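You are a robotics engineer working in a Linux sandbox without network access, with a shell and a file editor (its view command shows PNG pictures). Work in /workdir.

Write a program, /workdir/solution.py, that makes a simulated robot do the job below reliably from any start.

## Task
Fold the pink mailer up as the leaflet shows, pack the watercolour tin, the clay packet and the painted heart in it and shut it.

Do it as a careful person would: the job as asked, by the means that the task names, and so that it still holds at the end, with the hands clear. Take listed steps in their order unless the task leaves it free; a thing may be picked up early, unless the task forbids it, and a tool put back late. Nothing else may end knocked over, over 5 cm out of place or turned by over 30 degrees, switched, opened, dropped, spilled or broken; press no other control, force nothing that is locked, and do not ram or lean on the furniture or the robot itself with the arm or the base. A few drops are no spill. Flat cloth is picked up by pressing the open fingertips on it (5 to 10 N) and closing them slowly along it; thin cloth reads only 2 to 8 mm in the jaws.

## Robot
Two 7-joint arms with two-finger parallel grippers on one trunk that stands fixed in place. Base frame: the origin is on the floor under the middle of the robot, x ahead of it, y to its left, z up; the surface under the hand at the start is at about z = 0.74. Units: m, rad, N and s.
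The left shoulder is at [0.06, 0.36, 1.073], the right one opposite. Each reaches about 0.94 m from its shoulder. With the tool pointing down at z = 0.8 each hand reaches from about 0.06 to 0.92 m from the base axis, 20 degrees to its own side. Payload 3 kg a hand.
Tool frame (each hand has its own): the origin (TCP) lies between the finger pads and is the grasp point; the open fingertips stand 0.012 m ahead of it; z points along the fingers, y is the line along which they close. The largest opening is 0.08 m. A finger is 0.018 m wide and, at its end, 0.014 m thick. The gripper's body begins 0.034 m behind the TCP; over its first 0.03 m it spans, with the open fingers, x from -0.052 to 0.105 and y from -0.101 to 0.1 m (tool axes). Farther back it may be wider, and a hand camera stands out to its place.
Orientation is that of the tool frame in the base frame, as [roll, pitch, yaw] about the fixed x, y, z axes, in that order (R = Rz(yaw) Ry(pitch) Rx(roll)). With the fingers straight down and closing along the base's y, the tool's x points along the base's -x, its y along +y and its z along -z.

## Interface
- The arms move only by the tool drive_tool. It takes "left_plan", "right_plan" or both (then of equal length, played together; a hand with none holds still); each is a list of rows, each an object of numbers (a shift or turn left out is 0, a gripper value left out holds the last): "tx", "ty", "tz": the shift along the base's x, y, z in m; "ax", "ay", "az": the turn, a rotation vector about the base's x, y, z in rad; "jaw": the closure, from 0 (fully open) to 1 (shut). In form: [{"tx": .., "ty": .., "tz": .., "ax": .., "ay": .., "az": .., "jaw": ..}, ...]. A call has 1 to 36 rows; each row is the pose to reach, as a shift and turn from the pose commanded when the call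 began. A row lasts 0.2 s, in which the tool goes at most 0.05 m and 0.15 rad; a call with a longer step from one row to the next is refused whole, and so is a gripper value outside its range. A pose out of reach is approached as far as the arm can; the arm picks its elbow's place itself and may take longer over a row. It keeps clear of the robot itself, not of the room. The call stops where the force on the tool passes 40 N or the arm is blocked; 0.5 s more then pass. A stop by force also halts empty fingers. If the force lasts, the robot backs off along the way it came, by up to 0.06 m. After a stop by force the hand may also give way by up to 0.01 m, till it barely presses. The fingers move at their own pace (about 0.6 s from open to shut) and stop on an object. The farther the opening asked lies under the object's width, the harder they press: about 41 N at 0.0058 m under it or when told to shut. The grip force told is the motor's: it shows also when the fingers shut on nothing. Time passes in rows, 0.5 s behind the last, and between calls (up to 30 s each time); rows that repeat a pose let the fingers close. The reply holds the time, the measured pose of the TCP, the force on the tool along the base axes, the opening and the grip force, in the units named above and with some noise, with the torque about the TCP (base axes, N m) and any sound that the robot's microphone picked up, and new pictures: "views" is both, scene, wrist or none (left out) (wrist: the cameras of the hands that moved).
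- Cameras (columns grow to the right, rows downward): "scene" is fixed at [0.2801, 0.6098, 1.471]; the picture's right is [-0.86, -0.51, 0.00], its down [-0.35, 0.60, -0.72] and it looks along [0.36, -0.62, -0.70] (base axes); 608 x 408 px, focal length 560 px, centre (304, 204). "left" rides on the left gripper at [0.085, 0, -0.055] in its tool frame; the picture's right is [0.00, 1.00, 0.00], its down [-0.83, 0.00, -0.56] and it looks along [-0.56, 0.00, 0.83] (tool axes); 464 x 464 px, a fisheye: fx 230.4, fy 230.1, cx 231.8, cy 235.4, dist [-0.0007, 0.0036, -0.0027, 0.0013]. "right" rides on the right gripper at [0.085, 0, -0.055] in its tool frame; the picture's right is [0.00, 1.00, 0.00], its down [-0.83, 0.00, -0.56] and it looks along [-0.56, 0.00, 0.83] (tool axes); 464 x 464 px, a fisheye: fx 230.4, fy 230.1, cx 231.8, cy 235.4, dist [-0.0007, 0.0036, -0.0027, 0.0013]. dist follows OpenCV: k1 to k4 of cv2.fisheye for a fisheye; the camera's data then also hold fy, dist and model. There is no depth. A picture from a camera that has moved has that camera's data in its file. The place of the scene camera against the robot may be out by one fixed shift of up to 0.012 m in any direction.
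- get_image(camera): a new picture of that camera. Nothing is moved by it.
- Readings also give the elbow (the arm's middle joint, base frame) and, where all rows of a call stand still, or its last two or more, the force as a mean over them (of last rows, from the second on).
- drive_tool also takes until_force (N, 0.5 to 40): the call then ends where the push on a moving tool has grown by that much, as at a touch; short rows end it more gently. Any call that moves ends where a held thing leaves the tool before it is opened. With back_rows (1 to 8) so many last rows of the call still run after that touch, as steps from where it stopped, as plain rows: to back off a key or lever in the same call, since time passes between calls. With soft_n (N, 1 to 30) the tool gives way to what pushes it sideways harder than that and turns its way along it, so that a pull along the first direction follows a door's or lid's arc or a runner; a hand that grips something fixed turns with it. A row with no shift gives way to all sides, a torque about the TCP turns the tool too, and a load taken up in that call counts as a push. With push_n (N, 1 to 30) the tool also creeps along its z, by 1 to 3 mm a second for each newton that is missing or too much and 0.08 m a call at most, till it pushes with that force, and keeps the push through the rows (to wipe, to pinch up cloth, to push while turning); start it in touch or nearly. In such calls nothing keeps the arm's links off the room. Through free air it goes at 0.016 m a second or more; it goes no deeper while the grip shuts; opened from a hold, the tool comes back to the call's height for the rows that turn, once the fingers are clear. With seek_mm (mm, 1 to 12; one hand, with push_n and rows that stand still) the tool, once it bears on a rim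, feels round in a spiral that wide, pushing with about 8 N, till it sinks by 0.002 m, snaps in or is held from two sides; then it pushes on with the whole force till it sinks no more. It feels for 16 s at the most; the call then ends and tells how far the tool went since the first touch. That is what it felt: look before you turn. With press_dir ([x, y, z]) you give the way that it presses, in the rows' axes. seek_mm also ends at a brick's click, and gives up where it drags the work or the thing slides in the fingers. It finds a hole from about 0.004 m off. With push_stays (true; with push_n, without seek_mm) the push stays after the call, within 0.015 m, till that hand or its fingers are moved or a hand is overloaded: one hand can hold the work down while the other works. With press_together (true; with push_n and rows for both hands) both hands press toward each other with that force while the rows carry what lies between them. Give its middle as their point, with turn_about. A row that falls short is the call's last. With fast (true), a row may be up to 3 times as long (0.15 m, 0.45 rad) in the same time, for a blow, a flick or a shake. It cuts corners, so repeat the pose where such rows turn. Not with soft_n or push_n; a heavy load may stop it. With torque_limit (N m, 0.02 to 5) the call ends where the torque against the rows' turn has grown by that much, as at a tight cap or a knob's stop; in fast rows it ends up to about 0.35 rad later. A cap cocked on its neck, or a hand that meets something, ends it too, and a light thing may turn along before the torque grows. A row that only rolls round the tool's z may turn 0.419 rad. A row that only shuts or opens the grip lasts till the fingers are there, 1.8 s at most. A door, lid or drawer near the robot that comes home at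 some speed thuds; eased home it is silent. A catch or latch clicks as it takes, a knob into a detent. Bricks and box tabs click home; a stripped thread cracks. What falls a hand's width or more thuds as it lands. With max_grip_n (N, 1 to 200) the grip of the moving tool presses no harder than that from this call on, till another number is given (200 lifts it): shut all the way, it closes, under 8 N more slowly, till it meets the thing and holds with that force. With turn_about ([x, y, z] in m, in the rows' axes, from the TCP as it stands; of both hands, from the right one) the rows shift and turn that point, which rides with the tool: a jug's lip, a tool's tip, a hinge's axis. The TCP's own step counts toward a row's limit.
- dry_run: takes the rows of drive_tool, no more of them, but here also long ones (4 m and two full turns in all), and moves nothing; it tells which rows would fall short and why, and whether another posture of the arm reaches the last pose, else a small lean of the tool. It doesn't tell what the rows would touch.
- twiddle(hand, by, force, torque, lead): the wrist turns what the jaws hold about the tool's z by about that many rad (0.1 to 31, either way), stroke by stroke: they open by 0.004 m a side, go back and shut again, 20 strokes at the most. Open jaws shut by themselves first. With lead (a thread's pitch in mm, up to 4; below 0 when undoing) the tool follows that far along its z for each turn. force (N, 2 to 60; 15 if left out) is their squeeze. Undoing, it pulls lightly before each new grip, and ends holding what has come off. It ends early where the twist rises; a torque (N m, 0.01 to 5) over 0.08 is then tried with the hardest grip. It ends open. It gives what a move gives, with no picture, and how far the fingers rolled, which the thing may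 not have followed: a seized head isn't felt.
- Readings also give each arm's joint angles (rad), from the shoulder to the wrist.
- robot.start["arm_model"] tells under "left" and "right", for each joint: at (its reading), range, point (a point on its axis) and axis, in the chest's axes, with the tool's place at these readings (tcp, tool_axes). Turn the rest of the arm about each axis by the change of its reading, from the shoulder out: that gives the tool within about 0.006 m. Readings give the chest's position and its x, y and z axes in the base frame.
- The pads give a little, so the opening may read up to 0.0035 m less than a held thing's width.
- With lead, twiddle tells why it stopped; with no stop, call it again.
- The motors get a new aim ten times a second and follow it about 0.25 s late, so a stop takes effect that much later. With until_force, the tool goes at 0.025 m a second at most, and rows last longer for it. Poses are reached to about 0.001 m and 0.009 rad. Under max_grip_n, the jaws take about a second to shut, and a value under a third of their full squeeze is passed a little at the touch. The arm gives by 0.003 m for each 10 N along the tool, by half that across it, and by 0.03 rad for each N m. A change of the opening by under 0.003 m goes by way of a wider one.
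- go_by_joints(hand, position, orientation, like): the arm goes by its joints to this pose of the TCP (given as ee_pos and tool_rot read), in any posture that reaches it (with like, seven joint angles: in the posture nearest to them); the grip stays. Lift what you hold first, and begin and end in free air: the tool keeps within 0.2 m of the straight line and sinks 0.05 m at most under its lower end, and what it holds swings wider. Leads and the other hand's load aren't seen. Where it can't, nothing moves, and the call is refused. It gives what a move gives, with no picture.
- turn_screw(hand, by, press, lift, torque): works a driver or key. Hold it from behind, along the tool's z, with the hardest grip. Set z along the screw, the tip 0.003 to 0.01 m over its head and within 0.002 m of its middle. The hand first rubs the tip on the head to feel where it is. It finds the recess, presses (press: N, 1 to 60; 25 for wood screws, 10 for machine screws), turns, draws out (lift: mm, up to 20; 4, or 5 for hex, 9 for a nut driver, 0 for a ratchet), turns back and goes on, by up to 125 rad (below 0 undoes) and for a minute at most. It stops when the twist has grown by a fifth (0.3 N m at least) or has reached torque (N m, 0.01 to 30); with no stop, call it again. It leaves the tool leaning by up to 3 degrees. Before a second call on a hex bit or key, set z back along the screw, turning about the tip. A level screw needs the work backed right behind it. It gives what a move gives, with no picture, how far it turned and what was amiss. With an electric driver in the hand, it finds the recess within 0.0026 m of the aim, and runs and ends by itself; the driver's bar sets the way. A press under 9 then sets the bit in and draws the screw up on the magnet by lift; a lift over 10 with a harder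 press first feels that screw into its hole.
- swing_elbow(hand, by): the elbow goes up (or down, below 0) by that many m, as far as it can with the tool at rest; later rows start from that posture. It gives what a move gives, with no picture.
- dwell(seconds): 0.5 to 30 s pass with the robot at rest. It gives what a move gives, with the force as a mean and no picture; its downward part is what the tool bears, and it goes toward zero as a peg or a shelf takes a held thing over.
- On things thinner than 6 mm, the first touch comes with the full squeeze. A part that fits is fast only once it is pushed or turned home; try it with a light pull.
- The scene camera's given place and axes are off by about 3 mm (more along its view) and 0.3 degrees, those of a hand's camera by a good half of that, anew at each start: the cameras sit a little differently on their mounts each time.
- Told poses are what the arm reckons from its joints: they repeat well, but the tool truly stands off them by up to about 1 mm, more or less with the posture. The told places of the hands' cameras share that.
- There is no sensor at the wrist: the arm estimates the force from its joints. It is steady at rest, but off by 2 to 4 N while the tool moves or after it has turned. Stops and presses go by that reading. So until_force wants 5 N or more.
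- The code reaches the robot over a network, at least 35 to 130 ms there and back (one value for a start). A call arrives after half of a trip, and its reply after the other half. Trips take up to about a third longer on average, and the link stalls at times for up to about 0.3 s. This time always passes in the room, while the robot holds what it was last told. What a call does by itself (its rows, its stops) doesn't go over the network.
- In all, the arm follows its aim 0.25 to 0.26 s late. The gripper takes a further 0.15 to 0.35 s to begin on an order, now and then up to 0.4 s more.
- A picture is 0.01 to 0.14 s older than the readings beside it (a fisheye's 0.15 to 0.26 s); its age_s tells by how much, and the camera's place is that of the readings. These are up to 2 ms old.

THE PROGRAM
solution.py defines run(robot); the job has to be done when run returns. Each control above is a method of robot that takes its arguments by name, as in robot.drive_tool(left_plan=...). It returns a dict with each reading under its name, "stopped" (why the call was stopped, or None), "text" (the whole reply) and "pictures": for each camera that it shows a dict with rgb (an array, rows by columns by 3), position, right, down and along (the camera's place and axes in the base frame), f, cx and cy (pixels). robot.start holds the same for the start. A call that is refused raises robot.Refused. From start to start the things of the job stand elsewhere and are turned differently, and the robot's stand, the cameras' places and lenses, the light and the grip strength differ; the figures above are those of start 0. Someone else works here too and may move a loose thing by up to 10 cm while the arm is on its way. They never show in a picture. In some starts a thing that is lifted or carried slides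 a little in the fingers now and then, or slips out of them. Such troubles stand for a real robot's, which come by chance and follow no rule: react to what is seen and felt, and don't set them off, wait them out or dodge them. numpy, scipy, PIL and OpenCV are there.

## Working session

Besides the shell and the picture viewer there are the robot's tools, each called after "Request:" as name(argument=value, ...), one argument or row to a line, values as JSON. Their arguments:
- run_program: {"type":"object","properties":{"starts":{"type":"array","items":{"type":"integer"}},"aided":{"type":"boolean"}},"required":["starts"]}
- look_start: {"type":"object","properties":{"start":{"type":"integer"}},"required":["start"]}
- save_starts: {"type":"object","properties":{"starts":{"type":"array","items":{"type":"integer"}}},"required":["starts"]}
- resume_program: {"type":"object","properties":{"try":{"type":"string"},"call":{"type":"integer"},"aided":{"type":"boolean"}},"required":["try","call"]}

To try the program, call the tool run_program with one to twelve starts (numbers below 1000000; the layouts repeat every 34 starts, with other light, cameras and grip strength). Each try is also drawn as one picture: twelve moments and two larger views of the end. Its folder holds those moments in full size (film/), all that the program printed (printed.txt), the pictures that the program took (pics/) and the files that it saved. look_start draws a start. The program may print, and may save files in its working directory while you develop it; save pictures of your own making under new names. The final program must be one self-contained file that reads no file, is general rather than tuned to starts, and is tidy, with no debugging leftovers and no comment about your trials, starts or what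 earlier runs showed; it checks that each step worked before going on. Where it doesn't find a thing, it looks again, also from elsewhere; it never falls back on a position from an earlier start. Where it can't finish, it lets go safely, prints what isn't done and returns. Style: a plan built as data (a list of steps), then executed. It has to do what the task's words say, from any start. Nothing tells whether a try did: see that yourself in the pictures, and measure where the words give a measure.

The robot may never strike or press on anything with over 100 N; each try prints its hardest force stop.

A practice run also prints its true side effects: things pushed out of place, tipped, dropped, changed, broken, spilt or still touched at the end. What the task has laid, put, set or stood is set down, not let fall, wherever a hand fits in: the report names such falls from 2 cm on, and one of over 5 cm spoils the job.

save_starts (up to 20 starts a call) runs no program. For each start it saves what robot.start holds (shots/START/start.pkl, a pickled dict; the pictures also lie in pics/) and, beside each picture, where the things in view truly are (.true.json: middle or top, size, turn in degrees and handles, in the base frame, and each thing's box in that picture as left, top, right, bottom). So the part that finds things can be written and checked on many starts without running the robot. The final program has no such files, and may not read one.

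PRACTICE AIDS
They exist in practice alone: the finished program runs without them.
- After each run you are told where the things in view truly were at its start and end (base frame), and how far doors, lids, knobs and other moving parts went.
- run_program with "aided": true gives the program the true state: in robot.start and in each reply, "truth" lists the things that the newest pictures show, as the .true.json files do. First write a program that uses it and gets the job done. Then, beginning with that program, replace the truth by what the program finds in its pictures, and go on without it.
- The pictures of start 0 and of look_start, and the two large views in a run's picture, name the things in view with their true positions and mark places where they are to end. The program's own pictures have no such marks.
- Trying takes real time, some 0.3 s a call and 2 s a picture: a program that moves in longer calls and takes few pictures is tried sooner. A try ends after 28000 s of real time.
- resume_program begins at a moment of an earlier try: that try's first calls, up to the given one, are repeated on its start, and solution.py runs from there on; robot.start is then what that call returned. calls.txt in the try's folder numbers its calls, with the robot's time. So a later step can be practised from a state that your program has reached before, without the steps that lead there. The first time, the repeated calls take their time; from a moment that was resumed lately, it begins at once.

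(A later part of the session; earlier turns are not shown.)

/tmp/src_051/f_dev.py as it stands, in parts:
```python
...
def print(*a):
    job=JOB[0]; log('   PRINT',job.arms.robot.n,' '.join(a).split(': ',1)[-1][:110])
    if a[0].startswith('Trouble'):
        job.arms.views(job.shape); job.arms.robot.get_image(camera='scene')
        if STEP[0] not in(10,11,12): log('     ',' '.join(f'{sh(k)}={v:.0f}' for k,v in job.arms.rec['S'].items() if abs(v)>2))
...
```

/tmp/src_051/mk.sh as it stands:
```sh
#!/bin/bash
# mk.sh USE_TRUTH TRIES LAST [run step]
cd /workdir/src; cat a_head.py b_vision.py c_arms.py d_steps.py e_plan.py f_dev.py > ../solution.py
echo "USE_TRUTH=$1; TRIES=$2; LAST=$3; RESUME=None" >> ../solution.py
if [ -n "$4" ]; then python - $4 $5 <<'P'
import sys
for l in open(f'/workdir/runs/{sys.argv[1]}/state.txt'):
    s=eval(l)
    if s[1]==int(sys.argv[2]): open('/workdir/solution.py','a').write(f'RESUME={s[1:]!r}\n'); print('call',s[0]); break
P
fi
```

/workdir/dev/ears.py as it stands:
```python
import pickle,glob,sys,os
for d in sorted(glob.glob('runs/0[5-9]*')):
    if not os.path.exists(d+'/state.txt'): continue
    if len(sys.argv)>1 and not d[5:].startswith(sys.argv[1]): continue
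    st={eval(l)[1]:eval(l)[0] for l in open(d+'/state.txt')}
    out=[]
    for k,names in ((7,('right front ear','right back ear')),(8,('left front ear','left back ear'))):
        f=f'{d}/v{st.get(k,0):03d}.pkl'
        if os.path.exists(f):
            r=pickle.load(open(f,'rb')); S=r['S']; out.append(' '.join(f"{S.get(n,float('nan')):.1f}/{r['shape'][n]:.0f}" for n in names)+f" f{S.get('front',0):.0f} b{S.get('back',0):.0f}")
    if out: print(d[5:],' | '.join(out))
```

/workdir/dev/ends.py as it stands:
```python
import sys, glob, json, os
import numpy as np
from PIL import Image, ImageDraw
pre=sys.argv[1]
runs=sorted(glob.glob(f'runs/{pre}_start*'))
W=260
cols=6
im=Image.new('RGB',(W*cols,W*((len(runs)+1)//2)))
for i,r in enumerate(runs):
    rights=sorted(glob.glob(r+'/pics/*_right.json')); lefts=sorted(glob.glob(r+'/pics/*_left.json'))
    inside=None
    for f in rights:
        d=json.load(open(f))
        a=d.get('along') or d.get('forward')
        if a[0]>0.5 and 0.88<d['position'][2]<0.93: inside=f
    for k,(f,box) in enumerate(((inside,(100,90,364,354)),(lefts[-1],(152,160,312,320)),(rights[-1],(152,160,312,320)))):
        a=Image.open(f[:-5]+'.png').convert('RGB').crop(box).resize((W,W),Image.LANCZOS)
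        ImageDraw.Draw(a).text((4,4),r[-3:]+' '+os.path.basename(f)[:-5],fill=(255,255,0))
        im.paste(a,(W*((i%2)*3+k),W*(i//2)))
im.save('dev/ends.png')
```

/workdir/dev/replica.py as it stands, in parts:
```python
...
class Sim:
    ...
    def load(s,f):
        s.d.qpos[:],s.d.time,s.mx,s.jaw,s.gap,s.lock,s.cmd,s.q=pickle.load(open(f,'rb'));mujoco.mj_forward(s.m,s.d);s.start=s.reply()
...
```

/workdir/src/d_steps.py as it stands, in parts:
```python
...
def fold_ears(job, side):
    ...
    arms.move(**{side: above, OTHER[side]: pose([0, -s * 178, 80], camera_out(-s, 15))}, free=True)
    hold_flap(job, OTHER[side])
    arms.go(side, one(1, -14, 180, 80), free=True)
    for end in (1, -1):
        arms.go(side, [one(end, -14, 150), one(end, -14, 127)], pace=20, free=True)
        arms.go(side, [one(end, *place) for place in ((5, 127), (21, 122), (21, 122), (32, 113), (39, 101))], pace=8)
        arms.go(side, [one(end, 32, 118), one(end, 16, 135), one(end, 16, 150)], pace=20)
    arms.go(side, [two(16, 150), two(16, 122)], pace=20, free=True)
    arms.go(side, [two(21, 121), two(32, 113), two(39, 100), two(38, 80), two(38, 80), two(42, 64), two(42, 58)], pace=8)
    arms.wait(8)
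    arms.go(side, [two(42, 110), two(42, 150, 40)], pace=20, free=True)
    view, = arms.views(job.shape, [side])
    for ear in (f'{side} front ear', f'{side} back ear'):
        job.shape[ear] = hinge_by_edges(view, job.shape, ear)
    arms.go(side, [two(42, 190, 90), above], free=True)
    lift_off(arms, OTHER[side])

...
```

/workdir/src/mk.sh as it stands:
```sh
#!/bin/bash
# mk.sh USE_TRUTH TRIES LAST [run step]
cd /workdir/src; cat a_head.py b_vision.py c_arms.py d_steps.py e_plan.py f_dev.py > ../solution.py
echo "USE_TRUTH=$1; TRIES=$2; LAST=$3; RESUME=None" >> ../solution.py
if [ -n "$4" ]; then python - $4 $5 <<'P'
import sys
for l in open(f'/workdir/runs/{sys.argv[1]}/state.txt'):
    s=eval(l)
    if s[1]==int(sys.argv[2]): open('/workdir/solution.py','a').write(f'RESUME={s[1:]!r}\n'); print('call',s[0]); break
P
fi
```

```bash
cd /workdir && python dev/ears.py 071; cut -c1-200 runs/071_start175/log.txt; grep fold_ears runs/071_start175/q.txt | sed 's/ Q .*//'; python - <<'E'
import pickle,glob
for f in sorted(glob.glob('runs/071_start175/v*.pkl')):
    r=pickle.load(open(f,'rb')); print(r['n'],r['fn'],{k:round(float(v),1) for k,v in r['S'].items() if 'ear' in k or k in('front','back')})
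E
```

```text
071_start175 80.6/81 79.8/78 f0 b0 | 78.0/81 73.7/72 f0 b0
5 fold the left ears in call=1 t=162.7
   fit q=0.86 0s x=569.5(+0.5) y=118.0(+1.8) floor=0.1(+0.1) 
6 fold the right ears in call=25 t=210.8
   fit q=0.92 0s x=570.3(-0.7) y=117.0(+1.8) floor=0.4(+0.4) 
7 fold and lock the right wall call=49 t=260.3
   !! 66 lock_side 898 ['stopped in row 3 (right hand): the held thing left the tool; the commanded pose is now the measured one']
   !! 71 press 868 ['heard: click, click']
   fit q=0.92 1s x=572.8(+0.7) y=118.0(+0.8) floor=1.0(+0.4) front=84 back=88 RFE=88/89 RBE=88/90 RO=85/90 RT=90/90 RI=90/89
8 fold and lock the left wall call=83 t=346.1
   !! 99 lock_side 904 ['heard: click, click']
   fit q=0.93 1s x=572.6(-0.9) y=118.7(+1.7) floor=1.1(-0.1) front=88 back=80 LFE=82/89 LBE=90 LO=87/90 LT=91/90 LI=90/89
   PRINT 111 The mailer is folded, packed and shut.
END 411.9
2 fold_ears:803 t=165.7 [544.4 331.7 140.8] F[ 2 -1  0] g75.8 | [569.2 -63.1  91.2] F[ 2 -5  2] g79.4
7 fold_ears:805 t=173.9 [596.9 314.   81.7] F[1 1 2] g75.8 | [570.6 -62.2  17.1] F[-2 -6 26] g79.4
8 fold_ears:807 t=175.7 [597.1 261.4  24. ] F[1 1 1] g75.8 | [570.6 -62.2  17.1] F[-1 -5 24] g79.4
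9 fold_ears:808 t=178.1 [571.6 233.3  24. ] F[3 1 0] g23.2 | [570.7 -62.2  17.1] F[-1 -6 23] g79.4
10 fold_ears:809 t=179.4 [582.9 282.9  24. ] F[3 0 0] g46.2 | [570.7 -62.2  17.1] F[-1 -7 24] g79.4
11 fold_ears:807 t=181.2 [533.8 259.2  23.9] F[4 1 2] g76.2 | [570.7 -62.2  17.1] F[-1 -6 24] g79.4
12 fold_ears:808 t=183.8 [560.4 234.3  23.9] F[3 0 1] g22.7 | [570.8 -62.1  17.1] F[ 0 -6 23] g79.4
13 fold_ears:809 t=185.0 [548.3 282.6  23.6] F[3 0 2] g45.7 | [570.8 -62.1  17.1] F[-1 -7 24] g79.4
14 fold_ears:810 t=186.2 [565.7 254.7  24. ] F[1 1 0] g79.7 | [570.8 -62.1  17.1] F[-1 -6 24] g79.4
15 fold_ears:811 t=189.4 [566.7 192.5  23.8] F[ 2  3 -1] g27.8 | [571.4 -62.6  16.9] F[ 1 -5 22] g79.4
16 fold_ears:812 t=198.0 [566.7 192.1  24.1] F[ 2  2 -1] g27.8 | [571.4 -62.6  16.9] F[ 1 -5 22] g79.4
17 fold_ears:813 t=199.8 [565.  283.6  41. ] F[ 3 -3  0] g27.8 | [571.4 -62.6  16.9] F[ 1 -7 22] g79.4
20 fold_ears:817 t=204.7 [545.5 332.5 140.9] F[ 1 -2  0] g76.4 | [571.5 -62.6  16.9] F[ 1 -6 22] g79.6
26 fold_ears:803 t=214.7 [568.8 299.1  91.6] F[-1 -2  0] g80.0 | [549.9 -96.8 141.8] F[ 1 -4  1] g76.4
31 fold_ears:805 t=223.3 [569.8 299.4  16.1] F[-6 -1 21] g79.7 | [601.2 -76.5  81.2] F[-4 -3  1] g76.4
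32 fold_ears:807 t=225.1 [569.8 299.4  16.1] F[-5 -2 20] g79.7 | [601.6 -24.3  24.4] F[-2 -4  1] g76.4
33 fold_ears:808 t=227.7 [569.8 299.4  16.1] F[-5 -2 20] g79.8 | [575.4   2.5  24.2] F[-3 -5  1] g22.9
34 fold_ears:809 t=228.9 [569.8 299.4  16.1] F[-5 -1 20] g79.8 | [586.4 -46.   24.5] F[-1 -3  1] g46.0
35 fold_ears:807 t=230.5 [569.8 299.4  16.1] F[-5 -2 20] g79.8 | [537.8 -23.1  23.7] F[-1 -6  2] g76.0
36 fold_ears:808 t=232.9 [570.1 299.3  16.1] F[-5 -1 20] g79.8 | [564.2   2.2  24.3] F[-3 -6  1] g23.4
37 fold_ears:809 t=234.1 [570.1 299.3  16.1] F[-5 -3 20] g79.8 | [552.9 -47.6  23.8] F[-2 -2  3] g46.6
38 fold_ears:810 t=235.3 [570.1 299.3  16.1] F[-4 -4 20] g79.8 | [569.7 -18.8  24.1] F[-3 -6  3] g80.0
39 fold_ears:811 t=238.2 [570.1 299.3  16.1] F[-5 -3 21] g79.8 | [570.1  44.3  23.4] F[-1 -5  2] g27.6
40 fold_ears:812 t=246.8 [570.1 299.3  16.1] F[-5 -3 21] g79.8 | [569.9  44.8  24.1] F[-2 -4  2] g27.5
41 fold_ears:813 t=249.3 [570.1 299.3  16.1] F[-4 -2 20] g79.8 | [569.8 -46.9  41. ] F[-1 -2  2] g27.6
44 fold_ears:817 t=254.2 [570.2 299.3  16.1] F[-4 -2 20] g79.8 | [550.7 -96.4 141.1] F[ 0 -3  0] g76.0
19 fold_ears {'left front ear': 78.7, 'left back ear': 74.3, 'right back ear': -1.4, 'right front ear': -0.9}
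25 look {'right front ear': -0.9, 'left front ear': 78.7, 'right back ear': -1.4, 'left back ear': 74.3}
43 fold_ears {'right front ear': 80.6, 'right back ear': 79.9, 'left back ear': 74.3, 'left front ear': 78.6}
49 look {'right front ear': 80.6, 'left front ear': 78.6, 'right back ear': 79.8, 'left back ear': 74.3}
83 look {'left front ear': 78.0, 'right front ear': 89.4, 'left back ear': 73.7, 'right back ear': 89.5}
111 look {'right front ear': 89.4, 'left front ear': 89.4, 'right back ear': 89.4}
```

```bash
cd /workdir && sed -i 's/two(38, 80), two(38, 80), two(42, 64), two(42, 58)\], pace=8)/two(38, 80), two(38, 80), two(42, 64), two(41, 57)], pace=8)/' src/d_steps.py && grep -n "two(41" src/d_steps.py && src/mk.sh 0 4 17; cat dev/gy2.py
```

```text
188:    arms.go(side, [two(21, 121), two(32, 113), two(39, 100), two(38, 80), two(38, 80), two(42, 64), two(41, 57)], pace=8)
import glob,pickle,os,sys,re
import numpy as np
sys.path.insert(0,'dev'); import final_v2 as M
for d in sorted(glob.glob(f'runs/{sys.argv[1]}*')):
    out={}
    for p in sorted(glob.glob(d+'/v*.pkl')):
        r=pickle.load(open(p,'rb')); S=r['S']
        if r['step'] in(11,12,16,17) and 'x' in S:
            for n in('watercolour tin','clay packet','painted heart'):
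                if n in r['T']:
                    t=r['T'][n]; c=np.array(t['centre'][:2])*1000-[S['x'],S['y']]; q=M.turn(M.Z,S['floor'])[:2,:2].T@c
                    if abs(q[1])<90: out[r['step'],n.split()[-1][0]]=f"{q[0]:.0f},{q[1]:.0f},{t['centre'][2]*1000-740:.0f}"+(f"t{t['tilt']}" if t['tilt'] else '')
    print(os.path.basename(d),' '.join(f'{k[0]}{k[1]}:{v}' for k,v in out.items()))
    L=[l for l in open(d+'/q.txt') if ' pack:' in l][-4:]
    print('   ',' ; '.join(re.sub(r'\s+',' ',l.split(' | ')[1].split(' Q')[0]) for l in L))
```

Request:
run_program(
  starts=[175,183,184,185,186,187],
  aided=true,
)

```text
start 175: the program ran to its end; ended at 666 s after 321 calls; force stops 0; side effects: none; picture: runs/072_start175/film.png
truly, at the start (base frame, m): pink mailer middle [0.608, 0.107, 0.741], turned -88.0 degrees; watercolour tin middle [0.735, -0.303, 0.754], turned -81.0 degrees; pink mailer inside top [0.612, 0.107, 0.743], turned -88.0 degrees; clay packet middle [0.65, -0.31, 0.754], turned -90.0 degrees; painted heart middle [0.565, -0.317, 0.754], turned -75.0 degrees; gift board middle [0.65, -0.31, 0.743], turned -85.0 degrees; pink mailer left back ear middle [0.689, 0.218, 0.741], turned to 0.0 degrees (shut 90.0, open 0.0); flower centre middle [0.597, -0.585, 0.747], turned 0.0 degrees; flower centre middle [0.543, -0.585, 0.747], turned 0.0 degrees; pink mailer back wall middle [0.694, 0.109, 0.741], turned to -0.0 degrees (shut 90.0, open 0.0); pink mailer left outer wall middle [0.605, 0.227, 0.741], turned to -0.0 degrees (shut 90.0, open 0.0); flower centre middle [0.651, -0.585, 0.747], turned 0.0 degrees; pink mailer left wall top middle [0.604, 0.262, 0.741], turned to 0.0 degrees (shut 90.0, open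 0.0); pink mailer left lid wing middle [0.775, 0.212, 0.741], turned to 0.0 degrees (shut 90.0, open 0.0); tallest stem middle [0.655, -0.658, 0.827], turned -90.0 degrees; short stem middle [0.547, -0.658, 0.807], turned -90.0 degrees
truly, at the end (base frame, m): pink mailer right wall top middle [0.562, 0.032, 0.805], turned to 90.1 degrees (shut 90.0, open 0.0); pink mailer left wall top middle [0.561, 0.203, 0.805], turned to 89.6 degrees (shut 90.0, open 0.0); pink mailer right outer wall middle [0.562, 0.029, 0.773], turned to 89.6 degrees (shut 90.0, open 0.0); pink mailer left outer wall middle [0.561, 0.206, 0.773], turned to 89.6 degrees (shut 90.0, open 0.0); pink mailer right inner wall middle [0.562, 0.036, 0.774], turned to 89.3 degrees (shut 90.0, open 0.0); pink mailer left inner wall middle [0.561, 0.199, 0.774], turned to 89.8 degrees (shut 90.0, open 0.0); pink mailer lid middle [0.561, 0.117, 0.802], turned to 91.3 degrees (shut 90.0, open 0.0); pink mailer front wall middle [0.505, 0.117, 0.773], turned to 86.2 degrees (shut 90.0, open 0.0); gift board middle [0.65, -0.31, 0.743], turned -85.0 degrees; yellow napkin middle [0.908, 0.481, 0.764], its own corners [[0.941, 0.467, 0.744], [0.98, 0.404, 0.751], [0.826, 0.531, 0.741], [0.92, 0.546, 0.74]], 21% lying open
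truly, parts that move: pink mailer left back ear turns from 90 (shut) to 0 (open) degrees: 0 at the start, -1.2 to 131.3 on the way, 89.5 at the end; pink mailer back wall turns from 90 (shut) to 0 (open) degrees: -0 at the start, -0 to 91.2 on the way, 91.2 at the end; pink mailer left outer wall turns from 90 (shut) to 0 (open) degrees: -0 at the start, -0.2 to 90.4 on the way, 89.6 at the end; pink mailer left wall top turns from 90 (shut) to 0 (open) degrees: 0 at the start, -0.5 to 98.1 on the way, 89.6 at the end; pink mailer left lid wing turns from 90 (shut) to 0 (open) degrees: 0 at the start, -0.8 to 126.5 on the way, 89 at the end; pink mailer lid turns from 90 (shut) to 0 (open) degrees: -0 at the start, -4.4 to 91.3 on the way, 91.3 at the end; pink mailer left inner wall turns from 90 (shut) to 0 (open) degrees: 0 at the start, 0 to 108.9 on the way, 89.8 at the end; pink mailer left front ear turns from 90 (shut) to 0 (open) degrees: -0 at the start, -7.1 to 135.2 on the way, 89.4 at the end

start 183: the program ran to its end; ended at 648 s after 332 calls; force stops 0; side effects: none; picture: runs/072_start183/film.png
truly, at the start (base frame, m): pink mailer middle [0.561, 0.107, 0.741], turned -86.0 degrees; watercolour tin middle [0.701, -0.244, 0.754], turned -88.0 degrees; pink mailer inside top [0.565, 0.107, 0.743], turned -86.0 degrees; clay packet middle [0.616, -0.242, 0.754], turned -97.0 degrees; painted heart middle [0.53, -0.239, 0.754], turned -82.0 degrees; pink mailer back wall middle [0.647, 0.113, 0.741], turned to -0.0 degrees (shut 90.0, open 0.0); pink mailer front wall middle [0.476, 0.1, 0.741], turned to 0.0 degrees (shut 90.0, open 0.0); pink mailer left outer wall middle [0.552, 0.226, 0.741], turned to -0.0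 degrees (shut 90.0, open 0.0); pink mailer right outer wall middle [0.57, -0.013, 0.741], turned to -0.0 degrees (shut 90.0, open 0.0); pink mailer left back ear middle [0.637, 0.222, 0.741], turned to 0.0 degrees (shut 90.0, open 0.0); pink mailer left front ear middle [0.469, 0.209, 0.741], turned to -0.0 degrees (shut 90.0, open 0.0); pink mailer right back ear middle [0.653, 0.005, 0.741], turned to 0.0 degrees (shut 90.0, open 0.0); pink mailer right front ear middle [0.486, -0.008, 0.741], turned to -0.0 degrees (shut 90.0, open 0.0); pink mailer left wall top middle [0.55, 0.261, 0.741], turned to 0.0 degrees (shut 90.0, open 0.0); pink mailer right wall top middle [0.573, -0.048, 0.741], turned to 0.0 degrees (shut 90.0, open 0.0); pink mailer lid middle [0.73, 0.12, 0.741], turned to -0.0 degrees (shut 90.0, open 0.0)
truly, at the end (base frame, m): pink mailer right wall top middle [0.507, 0.045, 0.805], turned to 89.0 degrees (shut 90.0, open 0.0); pink mailer left wall top middle [0.505, 0.215, 0.805], turned to 89.9 degrees (shut 90.0, open 0.0); pink mailer right outer wall middle [0.507, 0.041, 0.773], turned to 89.6 degrees (shut 90.0, open 0.0); pink mailer left outer wall middle [0.505, 0.219, 0.773], turned to 89.6 degrees (shut 90.0, open 0.0); pink mailer right inner wall middle [0.506, 0.049, 0.774], turned to 90.4 degrees (shut 90.0, open 0.0); pink mailer left inner wall middle [0.505, 0.211, 0.774], turned to 89.5 degrees (shut 90.0, open 0.0); pink mailer lid middle [0.506, 0.13, 0.802], turned to 91.3 degrees (shut 90.0, open 0.0); gift board middle [0.616, -0.242, 0.743], turned -92.0 degrees; pink mailer tuck flap middle [0.454, 0.13, 0.772], turned to 88.2 degrees (shut 90.0, open 0.0); pink mailer front wall middle [0.45, 0.13, 0.773],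 turned to 86.6 degrees (shut 90.0, open 0.0); yellow napkin middle [0.858, 0.481, 0.764], its own corners [[0.891, 0.467, 0.744], [0.93, 0.404, 0.751], [0.776, 0.531, 0.741], [0.87, 0.546, 0.74]], 21% lying open
truly, parts that move: pink mailer back wall turns from 90 (shut) to 0 (open) degrees: -0 at the start, -0 to 91.2 on the way, 91.2 at the end; pink mailer front wall turns from 90 (shut) to 0 (open) degrees: 0 at the start, 0 to 140.2 on the way, 86.6 at the end; pink mailer left outer wall turns from 90 (shut) to 0 (open) degrees: -0 at the start, -0.2 to 90.4 on the way, 89.6 at the end; pink mailer right outer wall turns from 90 (shut) to 0 (open) degrees: -0 at the start, -0.2 to 90.4 on the way, 89.6 at the end; pink mailer left back ear turns from 90 (shut) to 0 (open) degrees: 0 at the start, -1.4 to 133.2 on the way, 89.4 at the end; pink mailer left front ear turns from 90 (shut) to 0 (open) degrees: -0 at the start, -7.8 to 135 on the way, 89.4 at the end; pink mailer right back ear turns from 90 (shut) to 0 (open) degrees: 0 at the start, -1.4 to 135 on the way, 89.4 at the end; pink mailer right front ear turns from 90 (shut) to 0 (open) degrees: -0 at the start, -7.8 to 137.5 on the way, 89.4 at the end

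start 184: the program ran to its end; ended at 633 s after 317 calls; force stops 0; side effects: none; picture: runs/072_start184/film.png
truly, at the start (base frame, m): pink mailer middle [0.524, 0.156, 0.741], turned -83.0 degrees; watercolour tin middle [0.63, -0.203, 0.754], turned -81.0 degrees; pink mailer inside top [0.528, 0.157, 0.743], turned -83.0 degrees; clay packet middle [0.546, -0.211, 0.754], turned -90.0 degrees; painted heart middle [0.46, -0.219, 0.754], turned -75.0 degrees; gift board middle [0.546, -0.211, 0.743], turned -85.0 degrees; pink mailer lid middle [0.692, 0.178, 0.741], turned to -0.0 degrees (shut 90.0, open 0.0); pink mailer back wall middle [0.609, 0.167, 0.741], turned to -0.0 degrees (shut 90.0, open 0.0); flower centre middle [0.551, -0.535, 0.747], turned 0.0 degrees; pink mailer left lid wing middle [0.68, 0.277, 0.741], turned to 0.0 degrees (shut 90.0, open 0.0); flower centre middle [0.497, -0.535, 0.747], turned 0.0 degrees; pink mailer tuck flap middle [0.772, 0.188, 0.741], turned to -0.0 degrees (shut 90.0, open 0.0); flower centre middle [0.605, -0.535, 0.747], turned 0.0 degrees; pink mailer left back ear middle [0.594, 0.275, 0.741], turned to 0.0 degrees (shut 90.0, open 0.0); pink mailer right lid wing middle [0.706, 0.079, 0.741], turned to 0.0 degrees (shut 90.0, open 0.0); tallest stem middle [0.555, -0.608, 0.827], turned -90.0 degrees
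truly, at the end (base frame, m): pink mailer left wall top middle [0.482, 0.26, 0.805], turned to 90.1 degrees (shut 90.0, open 0.0); pink mailer right wall top middle [0.492, 0.09, 0.805], turned to 89.9 degrees (shut 90.0, open 0.0); pink mailer left outer wall middle [0.482, 0.263, 0.773], turned to 89.6 degrees (shut 90.0, open 0.0); pink mailer right outer wall middle [0.492, 0.087, 0.773], turned to 89.6 degrees (shut 90.0, open 0.0); pink mailer right inner wall middle [0.492, 0.094, 0.774], turned to 89.4 degrees (shut 90.0, open 0.0); gift board middle [0.546, -0.211, 0.743], turned -85.0 degrees; pink mailer lid middle [0.488, 0.175, 0.802], turned to 91.3 degrees (shut 90.0, open 0.0); pink mailer front wall middle [0.432, 0.172, 0.773], turned to 86.8 degrees (shut 90.0, open 0.0); yellow napkin middle [0.808, 0.531, 0.764], its own corners [[0.841, 0.517, 0.744], [0.88, 0.454, 0.751], [0.726, 0.581, 0.741], [0.82, 0.596, 0.74]], 21% lying open
truly, parts that move: pink mailer lid turns from 90 (shut) to 0 (open) degrees: -0 at the start, -5.4 to 91.3 on the way, 91.3 at the end; pink mailer back wall turns from 90 (shut) to 0 (open) degrees: -0 at the start, -0 to 91.2 on the way, 91.2 at the end; pink mailer left lid wing turns from 90 (shut) to 0 (open) degrees: 0 at the start, 0 to 131.2 on the way, 89 at the end; pink mailer tuck flap turns from 90 (shut) to 0 (open) degrees: -0 at the start, -0 to 133.6 on the way, 88.2 at the end; pink mailer left back ear turns from 90 (shut) to 0 (open) degrees: 0 at the start, -1.2 to 134.4 on the way, 89.5 at the end; pink mailer right lid wing turns from 90 (shut) to 0 (open) degrees: 0 at the start, 0 to 132.2 on the way, 89 at the end; pink mailer right back ear turns from 90 (shut) to 0 (open) degrees: 0 at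 the start, -1.2 to 138.5 on the way, 89.5 at the end; pink mailer left outer wall turns from 90 (shut) to 0 (open) degrees: -0 at the start, -0 to 90.4 on the way, 89.6 at the end

start 185: the program ran to its end; ended at 648 s after 325 calls; force stops 0; side effects: none; picture: runs/072_start185/film.png
truly, at the start (base frame, m): pink mailer middle [0.51, 0.267, 0.741], turned -79.0 degrees; watercolour tin middle [0.629, -0.132, 0.754], turned -88.0 degrees; pink mailer inside top [0.514, 0.268, 0.743], turned -79.0 degrees; clay packet middle [0.544, -0.129, 0.754], turned -97.0 degrees; painted heart middle [0.459, -0.126, 0.754], turned -82.0 degrees; pink mailer front wall middle [0.426, 0.251, 0.741], turned to 0.0 degrees (shut 90.0, open 0.0); pink mailer left front ear middle [0.407, 0.357, 0.741], turned to -0.0 degrees (shut 90.0, open 0.0); pink mailer right front ear middle [0.448, 0.144, 0.741], turned to -0.0 degrees (shut 90.0, open 0.0); pink mailer back wall middle [0.594, 0.283, 0.741], turned to -0.0 degrees (shut 90.0, open 0.0); pink mailer left outer wall middle [0.487, 0.385, 0.741], turned to -0.0 degrees (shut 90.0, open 0.0); pink mailer right outer wall middle [0.533, 0.149, 0.741], turned to -0.0 degrees (shut 90.0, open 0.0); pink mailer left wall top middle [0.481, 0.419, 0.741], turned to 0.0 degrees (shut 90.0, open 0.0); pink mailer right wall top middle [0.54, 0.115, 0.741], turned to 0.0 degrees (shut 90.0, open 0.0); pink mailer left back ear middle [0.572, 0.39, 0.741], turned to 0.0 degrees (shut 90.0, open 0.0); pink mailer right back ear middle [0.613, 0.176, 0.741], turned to 0.0 degrees (shut 90.0, open 0.0); gift board middle [0.544, -0.129, 0.743], turned -92.0 degrees
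truly, at the end (base frame, m): pink mailer left wall top middle [0.477, 0.279, 0.805], turned to 89.7 degrees (shut 90.0, open 0.0); pink mailer right wall top middle [0.475, 0.109, 0.805], turned to 89.5 degrees (shut 90.0, open 0.0); pink mailer left outer wall middle [0.477, 0.283, 0.773], turned to 89.6 degrees (shut 90.0, open 0.0); pink mailer right outer wall middle [0.475, 0.106, 0.773], turned to 89.6 degrees (shut 90.0, open 0.0); pink mailer left inner wall middle [0.477, 0.276, 0.774], turned to 89.7 degrees (shut 90.0, open 0.0); pink mailer right inner wall middle [0.475, 0.113, 0.774], turned to 89.9 degrees (shut 90.0, open 0.0); gift board middle [0.544, -0.129, 0.743], turned -92.0 degrees; pink mailer lid middle [0.476, 0.194, 0.802], turned to 91.3 degrees (shut 90.0, open 0.0); pink mailer front wall middle [0.42, 0.195, 0.773], turned to 86.6 degrees (shut 90.0, open 0.0); flower centre middle [0.497, -0.435, 0.747], turned 0.0 degrees; yellow napkin middle [0.808, 0.631, 0.764], its own corners [[0.841, 0.617, 0.744], [0.88, 0.554, 0.751], [0.726, 0.681, 0.741], [0.82, 0.696, 0.74]], 21% lying open
truly, parts that move: pink mailer front wall turns from 90 (shut) to 0 (open) degrees: 0 at the start, 0 to 140.6 on the way, 86.6 at the end; pink mailer left front ear turns from 90 (shut) to 0 (open) degrees: -0 at the start, -8.6 to 137.9 on the way, 89.4 at the end; pink mailer right front ear turns from 90 (shut) to 0 (open) degrees: -0 at the start, -8.6 to 137.2 on the way, 89.4 at the end; pink mailer back wall turns from 90 (shut) to 0 (open) degrees: -0 at the start, -0 to 91.2 on the way, 91.2 at the end; pink mailer left outer wall turns from 90 (shut) to 0 (open) degrees: -0 at the start, -0.1 to 90.4 on the way, 89.6 at the end; pink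 mailer right outer wall turns from 90 (shut) to 0 (open) degrees: -0 at the start, -0.1 to 90.4 on the way, 89.6 at the end; pink mailer left wall top turns from 90 (shut) to 0 (open) degrees: 0 at the start, -0.5 to 99.2 on the way, 89.7 at the end; pink mailer right wall top turns from 90 (shut) to 0 (open) degrees: 0 at the start, -0.5 to 96.7 on the way, 89.5 at the end

start 186: the program ran to its end; ended at 663 s after 327 calls; force stops 0; side effects: none; picture: runs/072_start186/film.png
truly, at the start (base frame, m): pink mailer middle [0.563, 0.225, 0.741], turned -90.0 degrees; watercolour tin middle [0.64, -0.101, 0.754], turned -85.0 degrees; pink mailer inside top [0.567, 0.225, 0.743], turned -90.0 degrees; clay packet middle [0.555, -0.103, 0.754], turned -94.0 degrees; painted heart middle [0.469, -0.104, 0.754], turned -79.0 degrees; pink mailer front wall middle [0.478, 0.225, 0.741], turned to 0.0 degrees (shut 90.0, open 0.0); pink mailer right front ear middle [0.479, 0.116, 0.741], turned to -0.0 degrees (shut 90.0, open 0.0); pink mailer left front ear middle [0.479, 0.334, 0.741], turned to -0.0 degrees (shut 90.0, open 0.0); pink mailer right outer wall middle [0.563, 0.105, 0.741], turned to -0.0 degrees (shut 90.0, open 0.0); pink mailer left outer wall middle [0.563, 0.345, 0.741], turned to -0.0 degrees (shut 90.0, open 0.0); pink mailer back wall middle [0.649, 0.225, 0.741], turned to -0.0 degrees (shut 90.0, open 0.0); pink mailer right wall top middle [0.563, 0.07, 0.741], turned to 0.0 degrees (shut 90.0, open 0.0); pink mailer left wall top middle [0.563, 0.38, 0.741], turned to 0.0 degrees (shut 90.0, open 0.0); pink mailer right back ear middle [0.647, 0.116, 0.741], turned to 0.0 degrees (shut 90.0, open 0.0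); pink mailer left back ear middle [0.647, 0.334, 0.741], turned to 0.0 degrees (shut 90.0, open 0.0); pink mailer right inner wall middle [0.563, 0.036, 0.741], turned to 0.0 degrees (shut 90.0, open 0.0)
truly, at the end (base frame, m): pink mailer middle [0.483, 0.196, 0.741], turned -90.0 degrees; pink mailer right wall top middle [0.483, 0.111, 0.805], turned to 89.4 degrees (shut 90.0, open 0.0); pink mailer left wall top middle [0.483, 0.281, 0.805], turned to 89.4 degrees (shut 90.0, open 0.0); pink mailer right outer wall middle [0.483, 0.107, 0.773], turned to 89.6 degrees (shut 90.0, open 0.0); pink mailer left outer wall middle [0.483, 0.285, 0.773], turned to 89.6 degrees (shut 90.0, open 0.0); pink mailer right inner wall middle [0.483, 0.115, 0.774], turned to 89.9 degrees (shut 90.0, open 0.0); pink mailer left inner wall middle [0.483, 0.277, 0.774], turned to 89.9 degrees (shut 90.0, open 0.0); gift board middle [0.555, -0.103, 0.743], turned -89.0 degrees; pink mailer lid middle [0.483, 0.196, 0.802], turned to 91.3 degrees (shut 90.0, open 0.0); pink mailer front wall middle [0.427, 0.196, 0.773], turned to 86.4 degrees (shut 90.0, open 0.0); yellow napkin middle [0.808, 0.631, 0.764], its own corners [[0.841, 0.617, 0.744], [0.88, 0.554, 0.751], [0.726, 0.681, 0.741], [0.82, 0.696, 0.74]], 21% lying open; flower centre middle [0.443, -0.435, 0.747], turned 0.0 degrees; flower centre middle [0.497, -0.435, 0.747], turned 0.0 degrees
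truly, parts that move: pink mailer front wall turns from 90 (shut) to 0 (open) degrees: 0 at the start, 0 to 140.1 on the way, 86.4 at the end; pink mailer right front ear turns from 90 (shut) to 0 (open) degrees: -0 at the start, -7.5 to 137.8 on the way, 89.4 at the end; pink mailer left front ear turns from 90 (shut) to 0 (open) degrees: -0 at the start, -7.5 to 136.3 on the way, 89.4 at the end; pink mailer right outer wall turns from 90 (shut) to 0 (open) degrees: -0 at the start, -0 to 90.4 on the way, 89.6 at the end; pink mailer left outer wall turns from 90 (shut) to 0 (open) degrees: -0 at the start, -0 to 90.4 on the way, 89.6 at the end; pink mailer back wall turns from 90 (shut) to 0 (open) degrees: -0 at the start, -0 to 91.2 on the way, 91.2 at the end; pink mailer right wall top turns from 90 (shut) to 0 (open) degrees: 0 at the start, -0.6 to 95.6 on the way, 89.4 at the end; pink mailer left wall top turns from 90 (shut) to 0 (open) degrees: 0 at the start, -0.6 to 98.6 on the way, 89.4 at the end

start 187: the program ran to its end; ended at 633 s after 319 calls; force stops 0; side effects: none; picture: runs/072_start187/film.png
truly, at the start (base frame, m): pink mailer middle [0.555, 0.164, 0.741], turned -79.0 degrees; watercolour tin middle [0.707, -0.192, 0.754], turned -85.0 degrees; pink mailer inside top [0.559, 0.165, 0.743], turned -79.0 degrees; clay packet middle [0.622, -0.193, 0.754], turned -94.0 degrees; painted heart middle [0.537, -0.195, 0.754], turned -79.0 degrees; gift board middle [0.622, -0.193, 0.743], turned -89.0 degrees; pink mailer right inner wall middle [0.592, -0.021, 0.741], turned to 0.0 degrees (shut 90.0, open 0.0); pink mailer back wall middle [0.639, 0.181, 0.741], turned to -0.0 degrees (shut 90.0,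 open 0.0); pink mailer front wall middle [0.471, 0.148, 0.741], turned to 0.0 degrees (shut 90.0, open 0.0); pink mailer left outer wall middle [0.531, 0.282, 0.741], turned to -0.0 degrees (shut 90.0, open 0.0); pink mailer left back ear middle [0.616, 0.288, 0.741], turned to 0.0 degrees (shut 90.0, open 0.0); flower centre middle [0.655, -0.535, 0.747], turned 0.0 degrees; flower centre middle [0.601, -0.535, 0.747], turned 0.0 degrees; pink mailer right outer wall middle [0.578, 0.047, 0.741], turned to -0.0 degrees (shut 90.0, open 0.0); pink mailer right back ear middle [0.658, 0.074, 0.741], turned to 0.0 degrees (shut 90.0, open 0.0); pink mailer right wall top middle [0.585, 0.013, 0.741], turned to 0.0 degrees (shut 90.0, open 0.0)
truly, at the end (base frame, m): pink mailer left wall top middle [0.501, 0.263, 0.805], turned to 89.6 degrees (shut 90.0, open 0.0); pink mailer right wall top middle [0.497, 0.092, 0.804], turned to 90.8 degrees (shut 90.0, open 0.0); pink mailer left outer wall middle [0.501, 0.266, 0.773], turned to 89.6 degrees (shut 90.0, open 0.0); pink mailer right outer wall middle [0.497, 0.089, 0.773], turned to 89.6 degrees (shut 90.0, open 0.0); pink mailer left inner wall middle [0.501, 0.259, 0.774], turned to 89.8 degrees (shut 90.0, open 0.0); pink mailer right inner wall middle [0.497, 0.096, 0.773], turned to 88.5 degrees (shut 90.0, open 0.0); pink mailer lid middle [0.499, 0.177, 0.802], turned to 91.3 degrees (shut 90.0, open 0.0); gift board middle [0.622, -0.193, 0.743], turned -89.0 degrees; pink mailer front wall middle [0.443, 0.178, 0.773], turned to 86.5 degrees (shut 90.0, open 0.0); yellow napkin middle [0.858, 0.531, 0.764], its own corners [[0.891, 0.517, 0.744], [0.93, 0.454, 0.751], [0.776, 0.581, 0.741], [0.87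, 0.596, 0.74]], 21% lying open
truly, parts that move: pink mailer right inner wall turns from 90 (shut) to 0 (open) degrees: 0 at the start, 0 to 108.3 on the way, 88.5 at the end; pink mailer back wall turns from 90 (shut) to 0 (open) degrees: -0 at the start, -0 to 91.2 on the way, 91.2 at the end; pink mailer front wall turns from 90 (shut) to 0 (open) degrees: 0 at the start, 0 to 140.1 on the way, 86.5 at the end; pink mailer left outer wall turns from 90 (shut) to 0 (open) degrees: -0 at the start, -0.1 to 90.4 on the way, 89.6 at the end; pink mailer left back ear turns from 90 (shut) to 0 (open) degrees: 0 at the start, -1.4 to 136.2 on the way, 89.5 at the end; pink mailer right outer wall turns from 90 (shut) to 0 (open) degrees: -0 at the start, -0.1 to 90.4 on the way, 89.6 at the end; pink mailer right back ear turns from 90 (shut) to 0 (open) degrees: 0 at the start, -1.6 to 131.7 on the way, 89.5 at the end; pink mailer right wall top turns from 90 (shut) to 0 (open) degrees: 0 at the start, -0.6 to 95.9 on the way, 90.8 at the end
```

```bash
cd /workdir && python dev/ears.py 072; python dev/gy2.py 072; python dev/S.py 072 | cut -c1-220; python dev/ends.py 072
```

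```text
072_start175 78.6/81 78.6/78 f0 b0 | 77.6/75 75.8/72 f0 b0
072_start183 79.2/78 78.9/75 f0 b0 | 78.3/78 76.8/75 f0 b0
072_start184 79.9/81 80.3/78 f0 b0 | 77.3/72 77.0/75 f0 b0
072_start185 80.7/81 78.9/81 f0 b0 | 79.9/78 78.7/78 f0 b0
072_start186 80.9/81 79.8/75 f0 b0 | 78.6/78 77.2/72 f0 b0
072_start187 79.9/81 76.9/78 f0 b0 | 80.4/81 79.1/78 f0 b0
072_start175 11t:1,45,11 11p:2,-41,11 12t:1,45,11 12p:2,-41,11 12h:-8,4,11 16t:-0,46,11 16p:0,-41,11 16h:-10,3,11 17t:3,46,11 17p:0,-43,11 17h:-9,4,11
    [564.8 122.4 64. ] F[-4 1 0] g39.0 ; [564.5 121.8 34.2] F[ 0 0 -2] g39.0 ; [564.4 121.7 34.2] F[ 0 0 -2] g43.0 ; [564.1 121.1 110.8] F[ 2 -2 -2] g43.0
072_start183 11t:0,44,11 11p:2,-42,11 12t:0,44,11 12p:2,-42,11 12h:-8,0,11 16t:-1,44,11 16p:-1,-43,11 16h:-10,-0,11 17t:0,45,11 17p:1,-44,11 17h:-9,0,11
    [514.2 132.9 64.3] F[ 1 -2 -1] g38.9 ; [514.3 132.8 34.5] F[ 2 -2 -2] g38.9 ; [514.3 132.7 34.6] F[ 2 -2 -2] g42.9 ; [513.9 132.5 112. ] F[ 0 -3 -3] g42.9
072_start184 11t:1,46,11 11p:1,-40,11 12t:1,46,11 12p:1,-40,11 12h:-7,3,11 16t:-1,46,11 16p:-0,-40,11 16h:-9,2,11 17t:-0,47,11 17p:1,-41,11 17h:-8,1,11
    [490.8 174.2 63.7] F[ 1 -4 -4] g39.1 ; [490.3 174.2 35. ] F[ 1 -3 -4] g39.1 ; [490.3 174.2 34.5] F[ 1 -3 -4] g43.1 ; [490.2 174.9 111.9] F[ 0 -3 -5] g43.1
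072_start185 11t:2,43,11 11p:3,-43,11 12t:2,43,11 12p:3,-43,11 12h:-8,-1,11 16t:3,43,11 16p:2,-43,11 16h:-9,-1,11 17t:4,44,11 17p:2,-44,11 17h:-9,-2,11
    [484.8 192.6 65. ] F[-2 0 1] g38.8 ; [484.6 191.9 35.2] F[-2 0 0] g38.8 ; [484.5 191.8 34.8] F[-2 1 0] g42.7 ; [484.3 191.8 112.4] F[-2 0 -1] g42.7
072_start186 11t:1,46,11 11p:1,-41,11 12t:1,46,11 12p:1,-41,11 12h:-8,1,11 16t:-1,46,11 16p:-2,-40,11 16h:-10,1,11 17t:2,47,11 17p:1,-42,11 17h:-8,0,11
    [490.8 195.1 64.2] F[ 0 0 -2] g38.8 ; [491. 194.8 34.8] F[0 0 0] g38.8 ; [491.1 194.8 34.8] F[0 0 0] g42.7 ; [490.7 194.9 111.8] F[ 1 0 -2] g42.7
072_start187 11t:2,44,11 11p:4,-44,11 12t:4,44,11 12p:4,-44,11 12h:-8,-0,11 16t:2,44,11 16p:2,-43,11 16h:-9,-1,11 17t:3,45,11 17p:3,-44,11 17h:-9,-1,11
    [512.9 176.7 64.5] F[ 0 -2 0] g39.0 ; [512.4 176.1 34.5] F[ 0 -3 0] g39.0 ; [512.4 176.1 34.6] F[ 0 -2 1] g42.9 ; [512.3 175.8 112.3] F[ 1 -1 0] g42.9
08:53
072_start175 | RT=90/91 | 8:!! 178 lock_side 898 ['stopped in row 3 (left hand): the held thing left the tool; the commanded pose is now the measured one'] | 8:fit q=0.85 1s x=572.4(-1.1) y=120.7(+3.2) floor=1.6(+0.5) fr
072_start183 | 7:!! 146 lock_side 898 ['stopped in row 3 (right hand): the held thing left the tool; the commanded pose is now the measured one'] | RT=90/90 | LT=86/90 | 11:MOVED 218 clay packet [65. 16.  0.] | 11:PRINT 
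072_start184 | RT=91/91 | LT=91/90 | 10:held 0.94 4 | 12:held 0.96 4 | lid=109 | OK | 17:END 632.6
072_start185 | RT=91/90 | LT=91/90 | 11:MOVED 236 clay packet [-46. 112.  36.] | 12:MOVED 263 painted heart [ 28. 108.  35.] | lid=87 | OK | 17:END 647.8
072_start186 | 7:!! 148 lock_side 898 ['stopped in row 3 (right hand): the held thing left the tool; the commanded pose is now the measured one'] | RT=90/90 | LT=91/90 | 11:MOVED 238 clay packet [-48.  90.  36.] | 12:MOV
072_start187 | RT=91/91 | LT=91/90 | lid=86 | OK | 17:END 632.8
```

View /workdir/dev/ends.png

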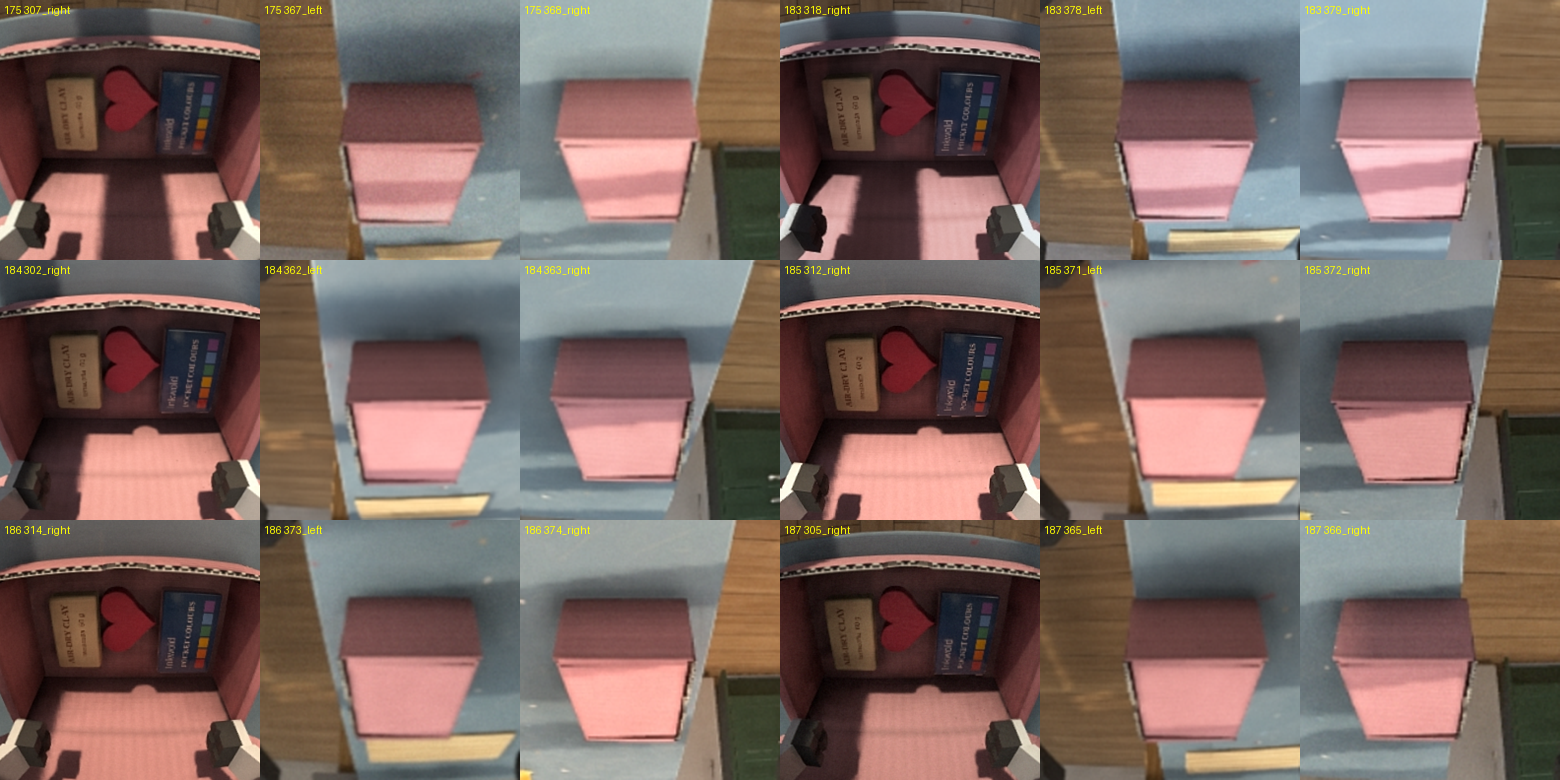

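```bash
cd /workdir && for s in 175 183 184 186; do echo == $s; sed -n '/^7 fold/,$p' runs/072_start$s/log.txt | grep -E '!!|PRINT|^1?[0-9] |lid=' | grep -B1 -E '!!|PRINT|lid=' | grep -v '^--' | cut -c1-210; done; sed -n 283,294p src/d_steps.py
```

```text
== 175
7 fold and lock the right wall call=130 t=260.7
   !! 149 lock_side 904 ['heard: click, click']
8 fold and lock the left wall call=164 t=347.1
   !! 178 lock_side 898 ['stopped in row 3 (left hand): the held thing left the tool; the commanded pose is now the measured one']
   !! 180 lock_side 904 ['heard: click, click']
16 lower the wings into the box call=301 t=602.4
   fit q=0.97 1s x=561.7(+0.2) y=119.0(+1.0) floor=0.7(+0.2) back=91 lid=31 LW=92/86 RW=92/86
17 tuck the lid in call=310 t=625.0
   fit q=0.98 0s x=561.2(-0.3) y=118.9(+1.4) floor=0.6(-0.0) lid=86 tuck=90
   PRINT 321 The mailer is folded, packed and shut.
== 183
7 fold and lock the right wall call=129 t=251.1
   !! 146 lock_side 898 ['stopped in row 3 (right hand): the held thing left the tool; the commanded pose is now the measured one']
   !! 148 lock_side 904 ['heard: click, click']
8 fold and lock the left wall call=159 t=319.6
   !! 175 lock_side 904 ['heard: click, click']
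11 pack the clay packet call=212 t=412.5
   PRINT 218 the clay is no longer under the hand
   fit q=0.96 0s x=521.3(-0.2) y=132.6(+0.1) floor=0.2(+0.2) lid=4/-0
16 lower the wings into the box call=312 t=586.0
   fit q=0.97 0s x=509.9(+0.4) y=131.7(+0.2) floor=0.3(-0.3) back=91 lid=35 LW=94/87 RW=91/87
17 tuck the lid in call=321 t=607.9
   fit q=0.98 0s x=505.8(-0.2) y=129.5(-0.5) floor=0.3(-0.3) lid=87/91 tuck=90
   PRINT 332 The mailer is folded, packed and shut.
== 184
7 fold and lock the right wall call=130 t=252.8
   !! 149 lock_side 904 ['heard: click, click']
8 fold and lock the left wall call=161 t=326.9
   !! 177 lock_side 904 ['heard: click, click']
16 lower the wings into the box call=297 t=570.7
   fit q=0.97 1s x=485.1(+1.1) y=174.3(+0.3) floor=3.2(-0.2) back=91 lid=37 LW=93/88 RW=92/88
17 tuck the lid in call=306 t=592.5
   fit q=0.98 0s x=488.2(+1.2) y=175.9(+0.9) floor=3.2(-0.2) lid=109 tuck=90
   PRINT 317 The mailer is folded, packed and shut.
== 186
7 fold and lock the right wall call=131 t=260.9
   !! 148 lock_side 898 ['stopped in row 3 (right hand): the held thing left the tool; the commanded pose is now the measured one']
   !! 150 lock_side 904 ['heard: click, click']
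8 fold and lock the left wall call=163 t=334.6
   !! 179 lock_side 904 ['heard: click, click']
16 lower the wings into the box call=307 t=600.0
   fit q=0.99 1s x=481.7(+0.2) y=196.7(+0.2) floor=0.2(-0.4) back=91 lid=37 LW=92/88 RW=91/88
17 tuck the lid in call=316 t=622.3
   fit q=0.99 0s x=483.0(+0.0) y=197.1(+1.1) floor=-0.1(-0.1) lid=87 tuck=90
   PRINT 327 The mailer is folded, packed and shut.
        if arms.clicks:
            break
        arms.go(side, astride(25), pace=3)
    arms.go(side, [astride(28, 40)] * 3, pace=20, max_grip_n=200)
    require(arms.clicks, 'the tabs did not click home')
    arms.go(side, [astride(74, 40), pose([WALL_X, s * 200, 130], DOWN)], pace=20, free=True)


def fold_side(job, side):
    """Stands a side wall up and locks it, while the other hand keeps the back wall upright by the lid."""
    arms, other = job.arms, OTHER[side]
    s = SIDE[other]
```

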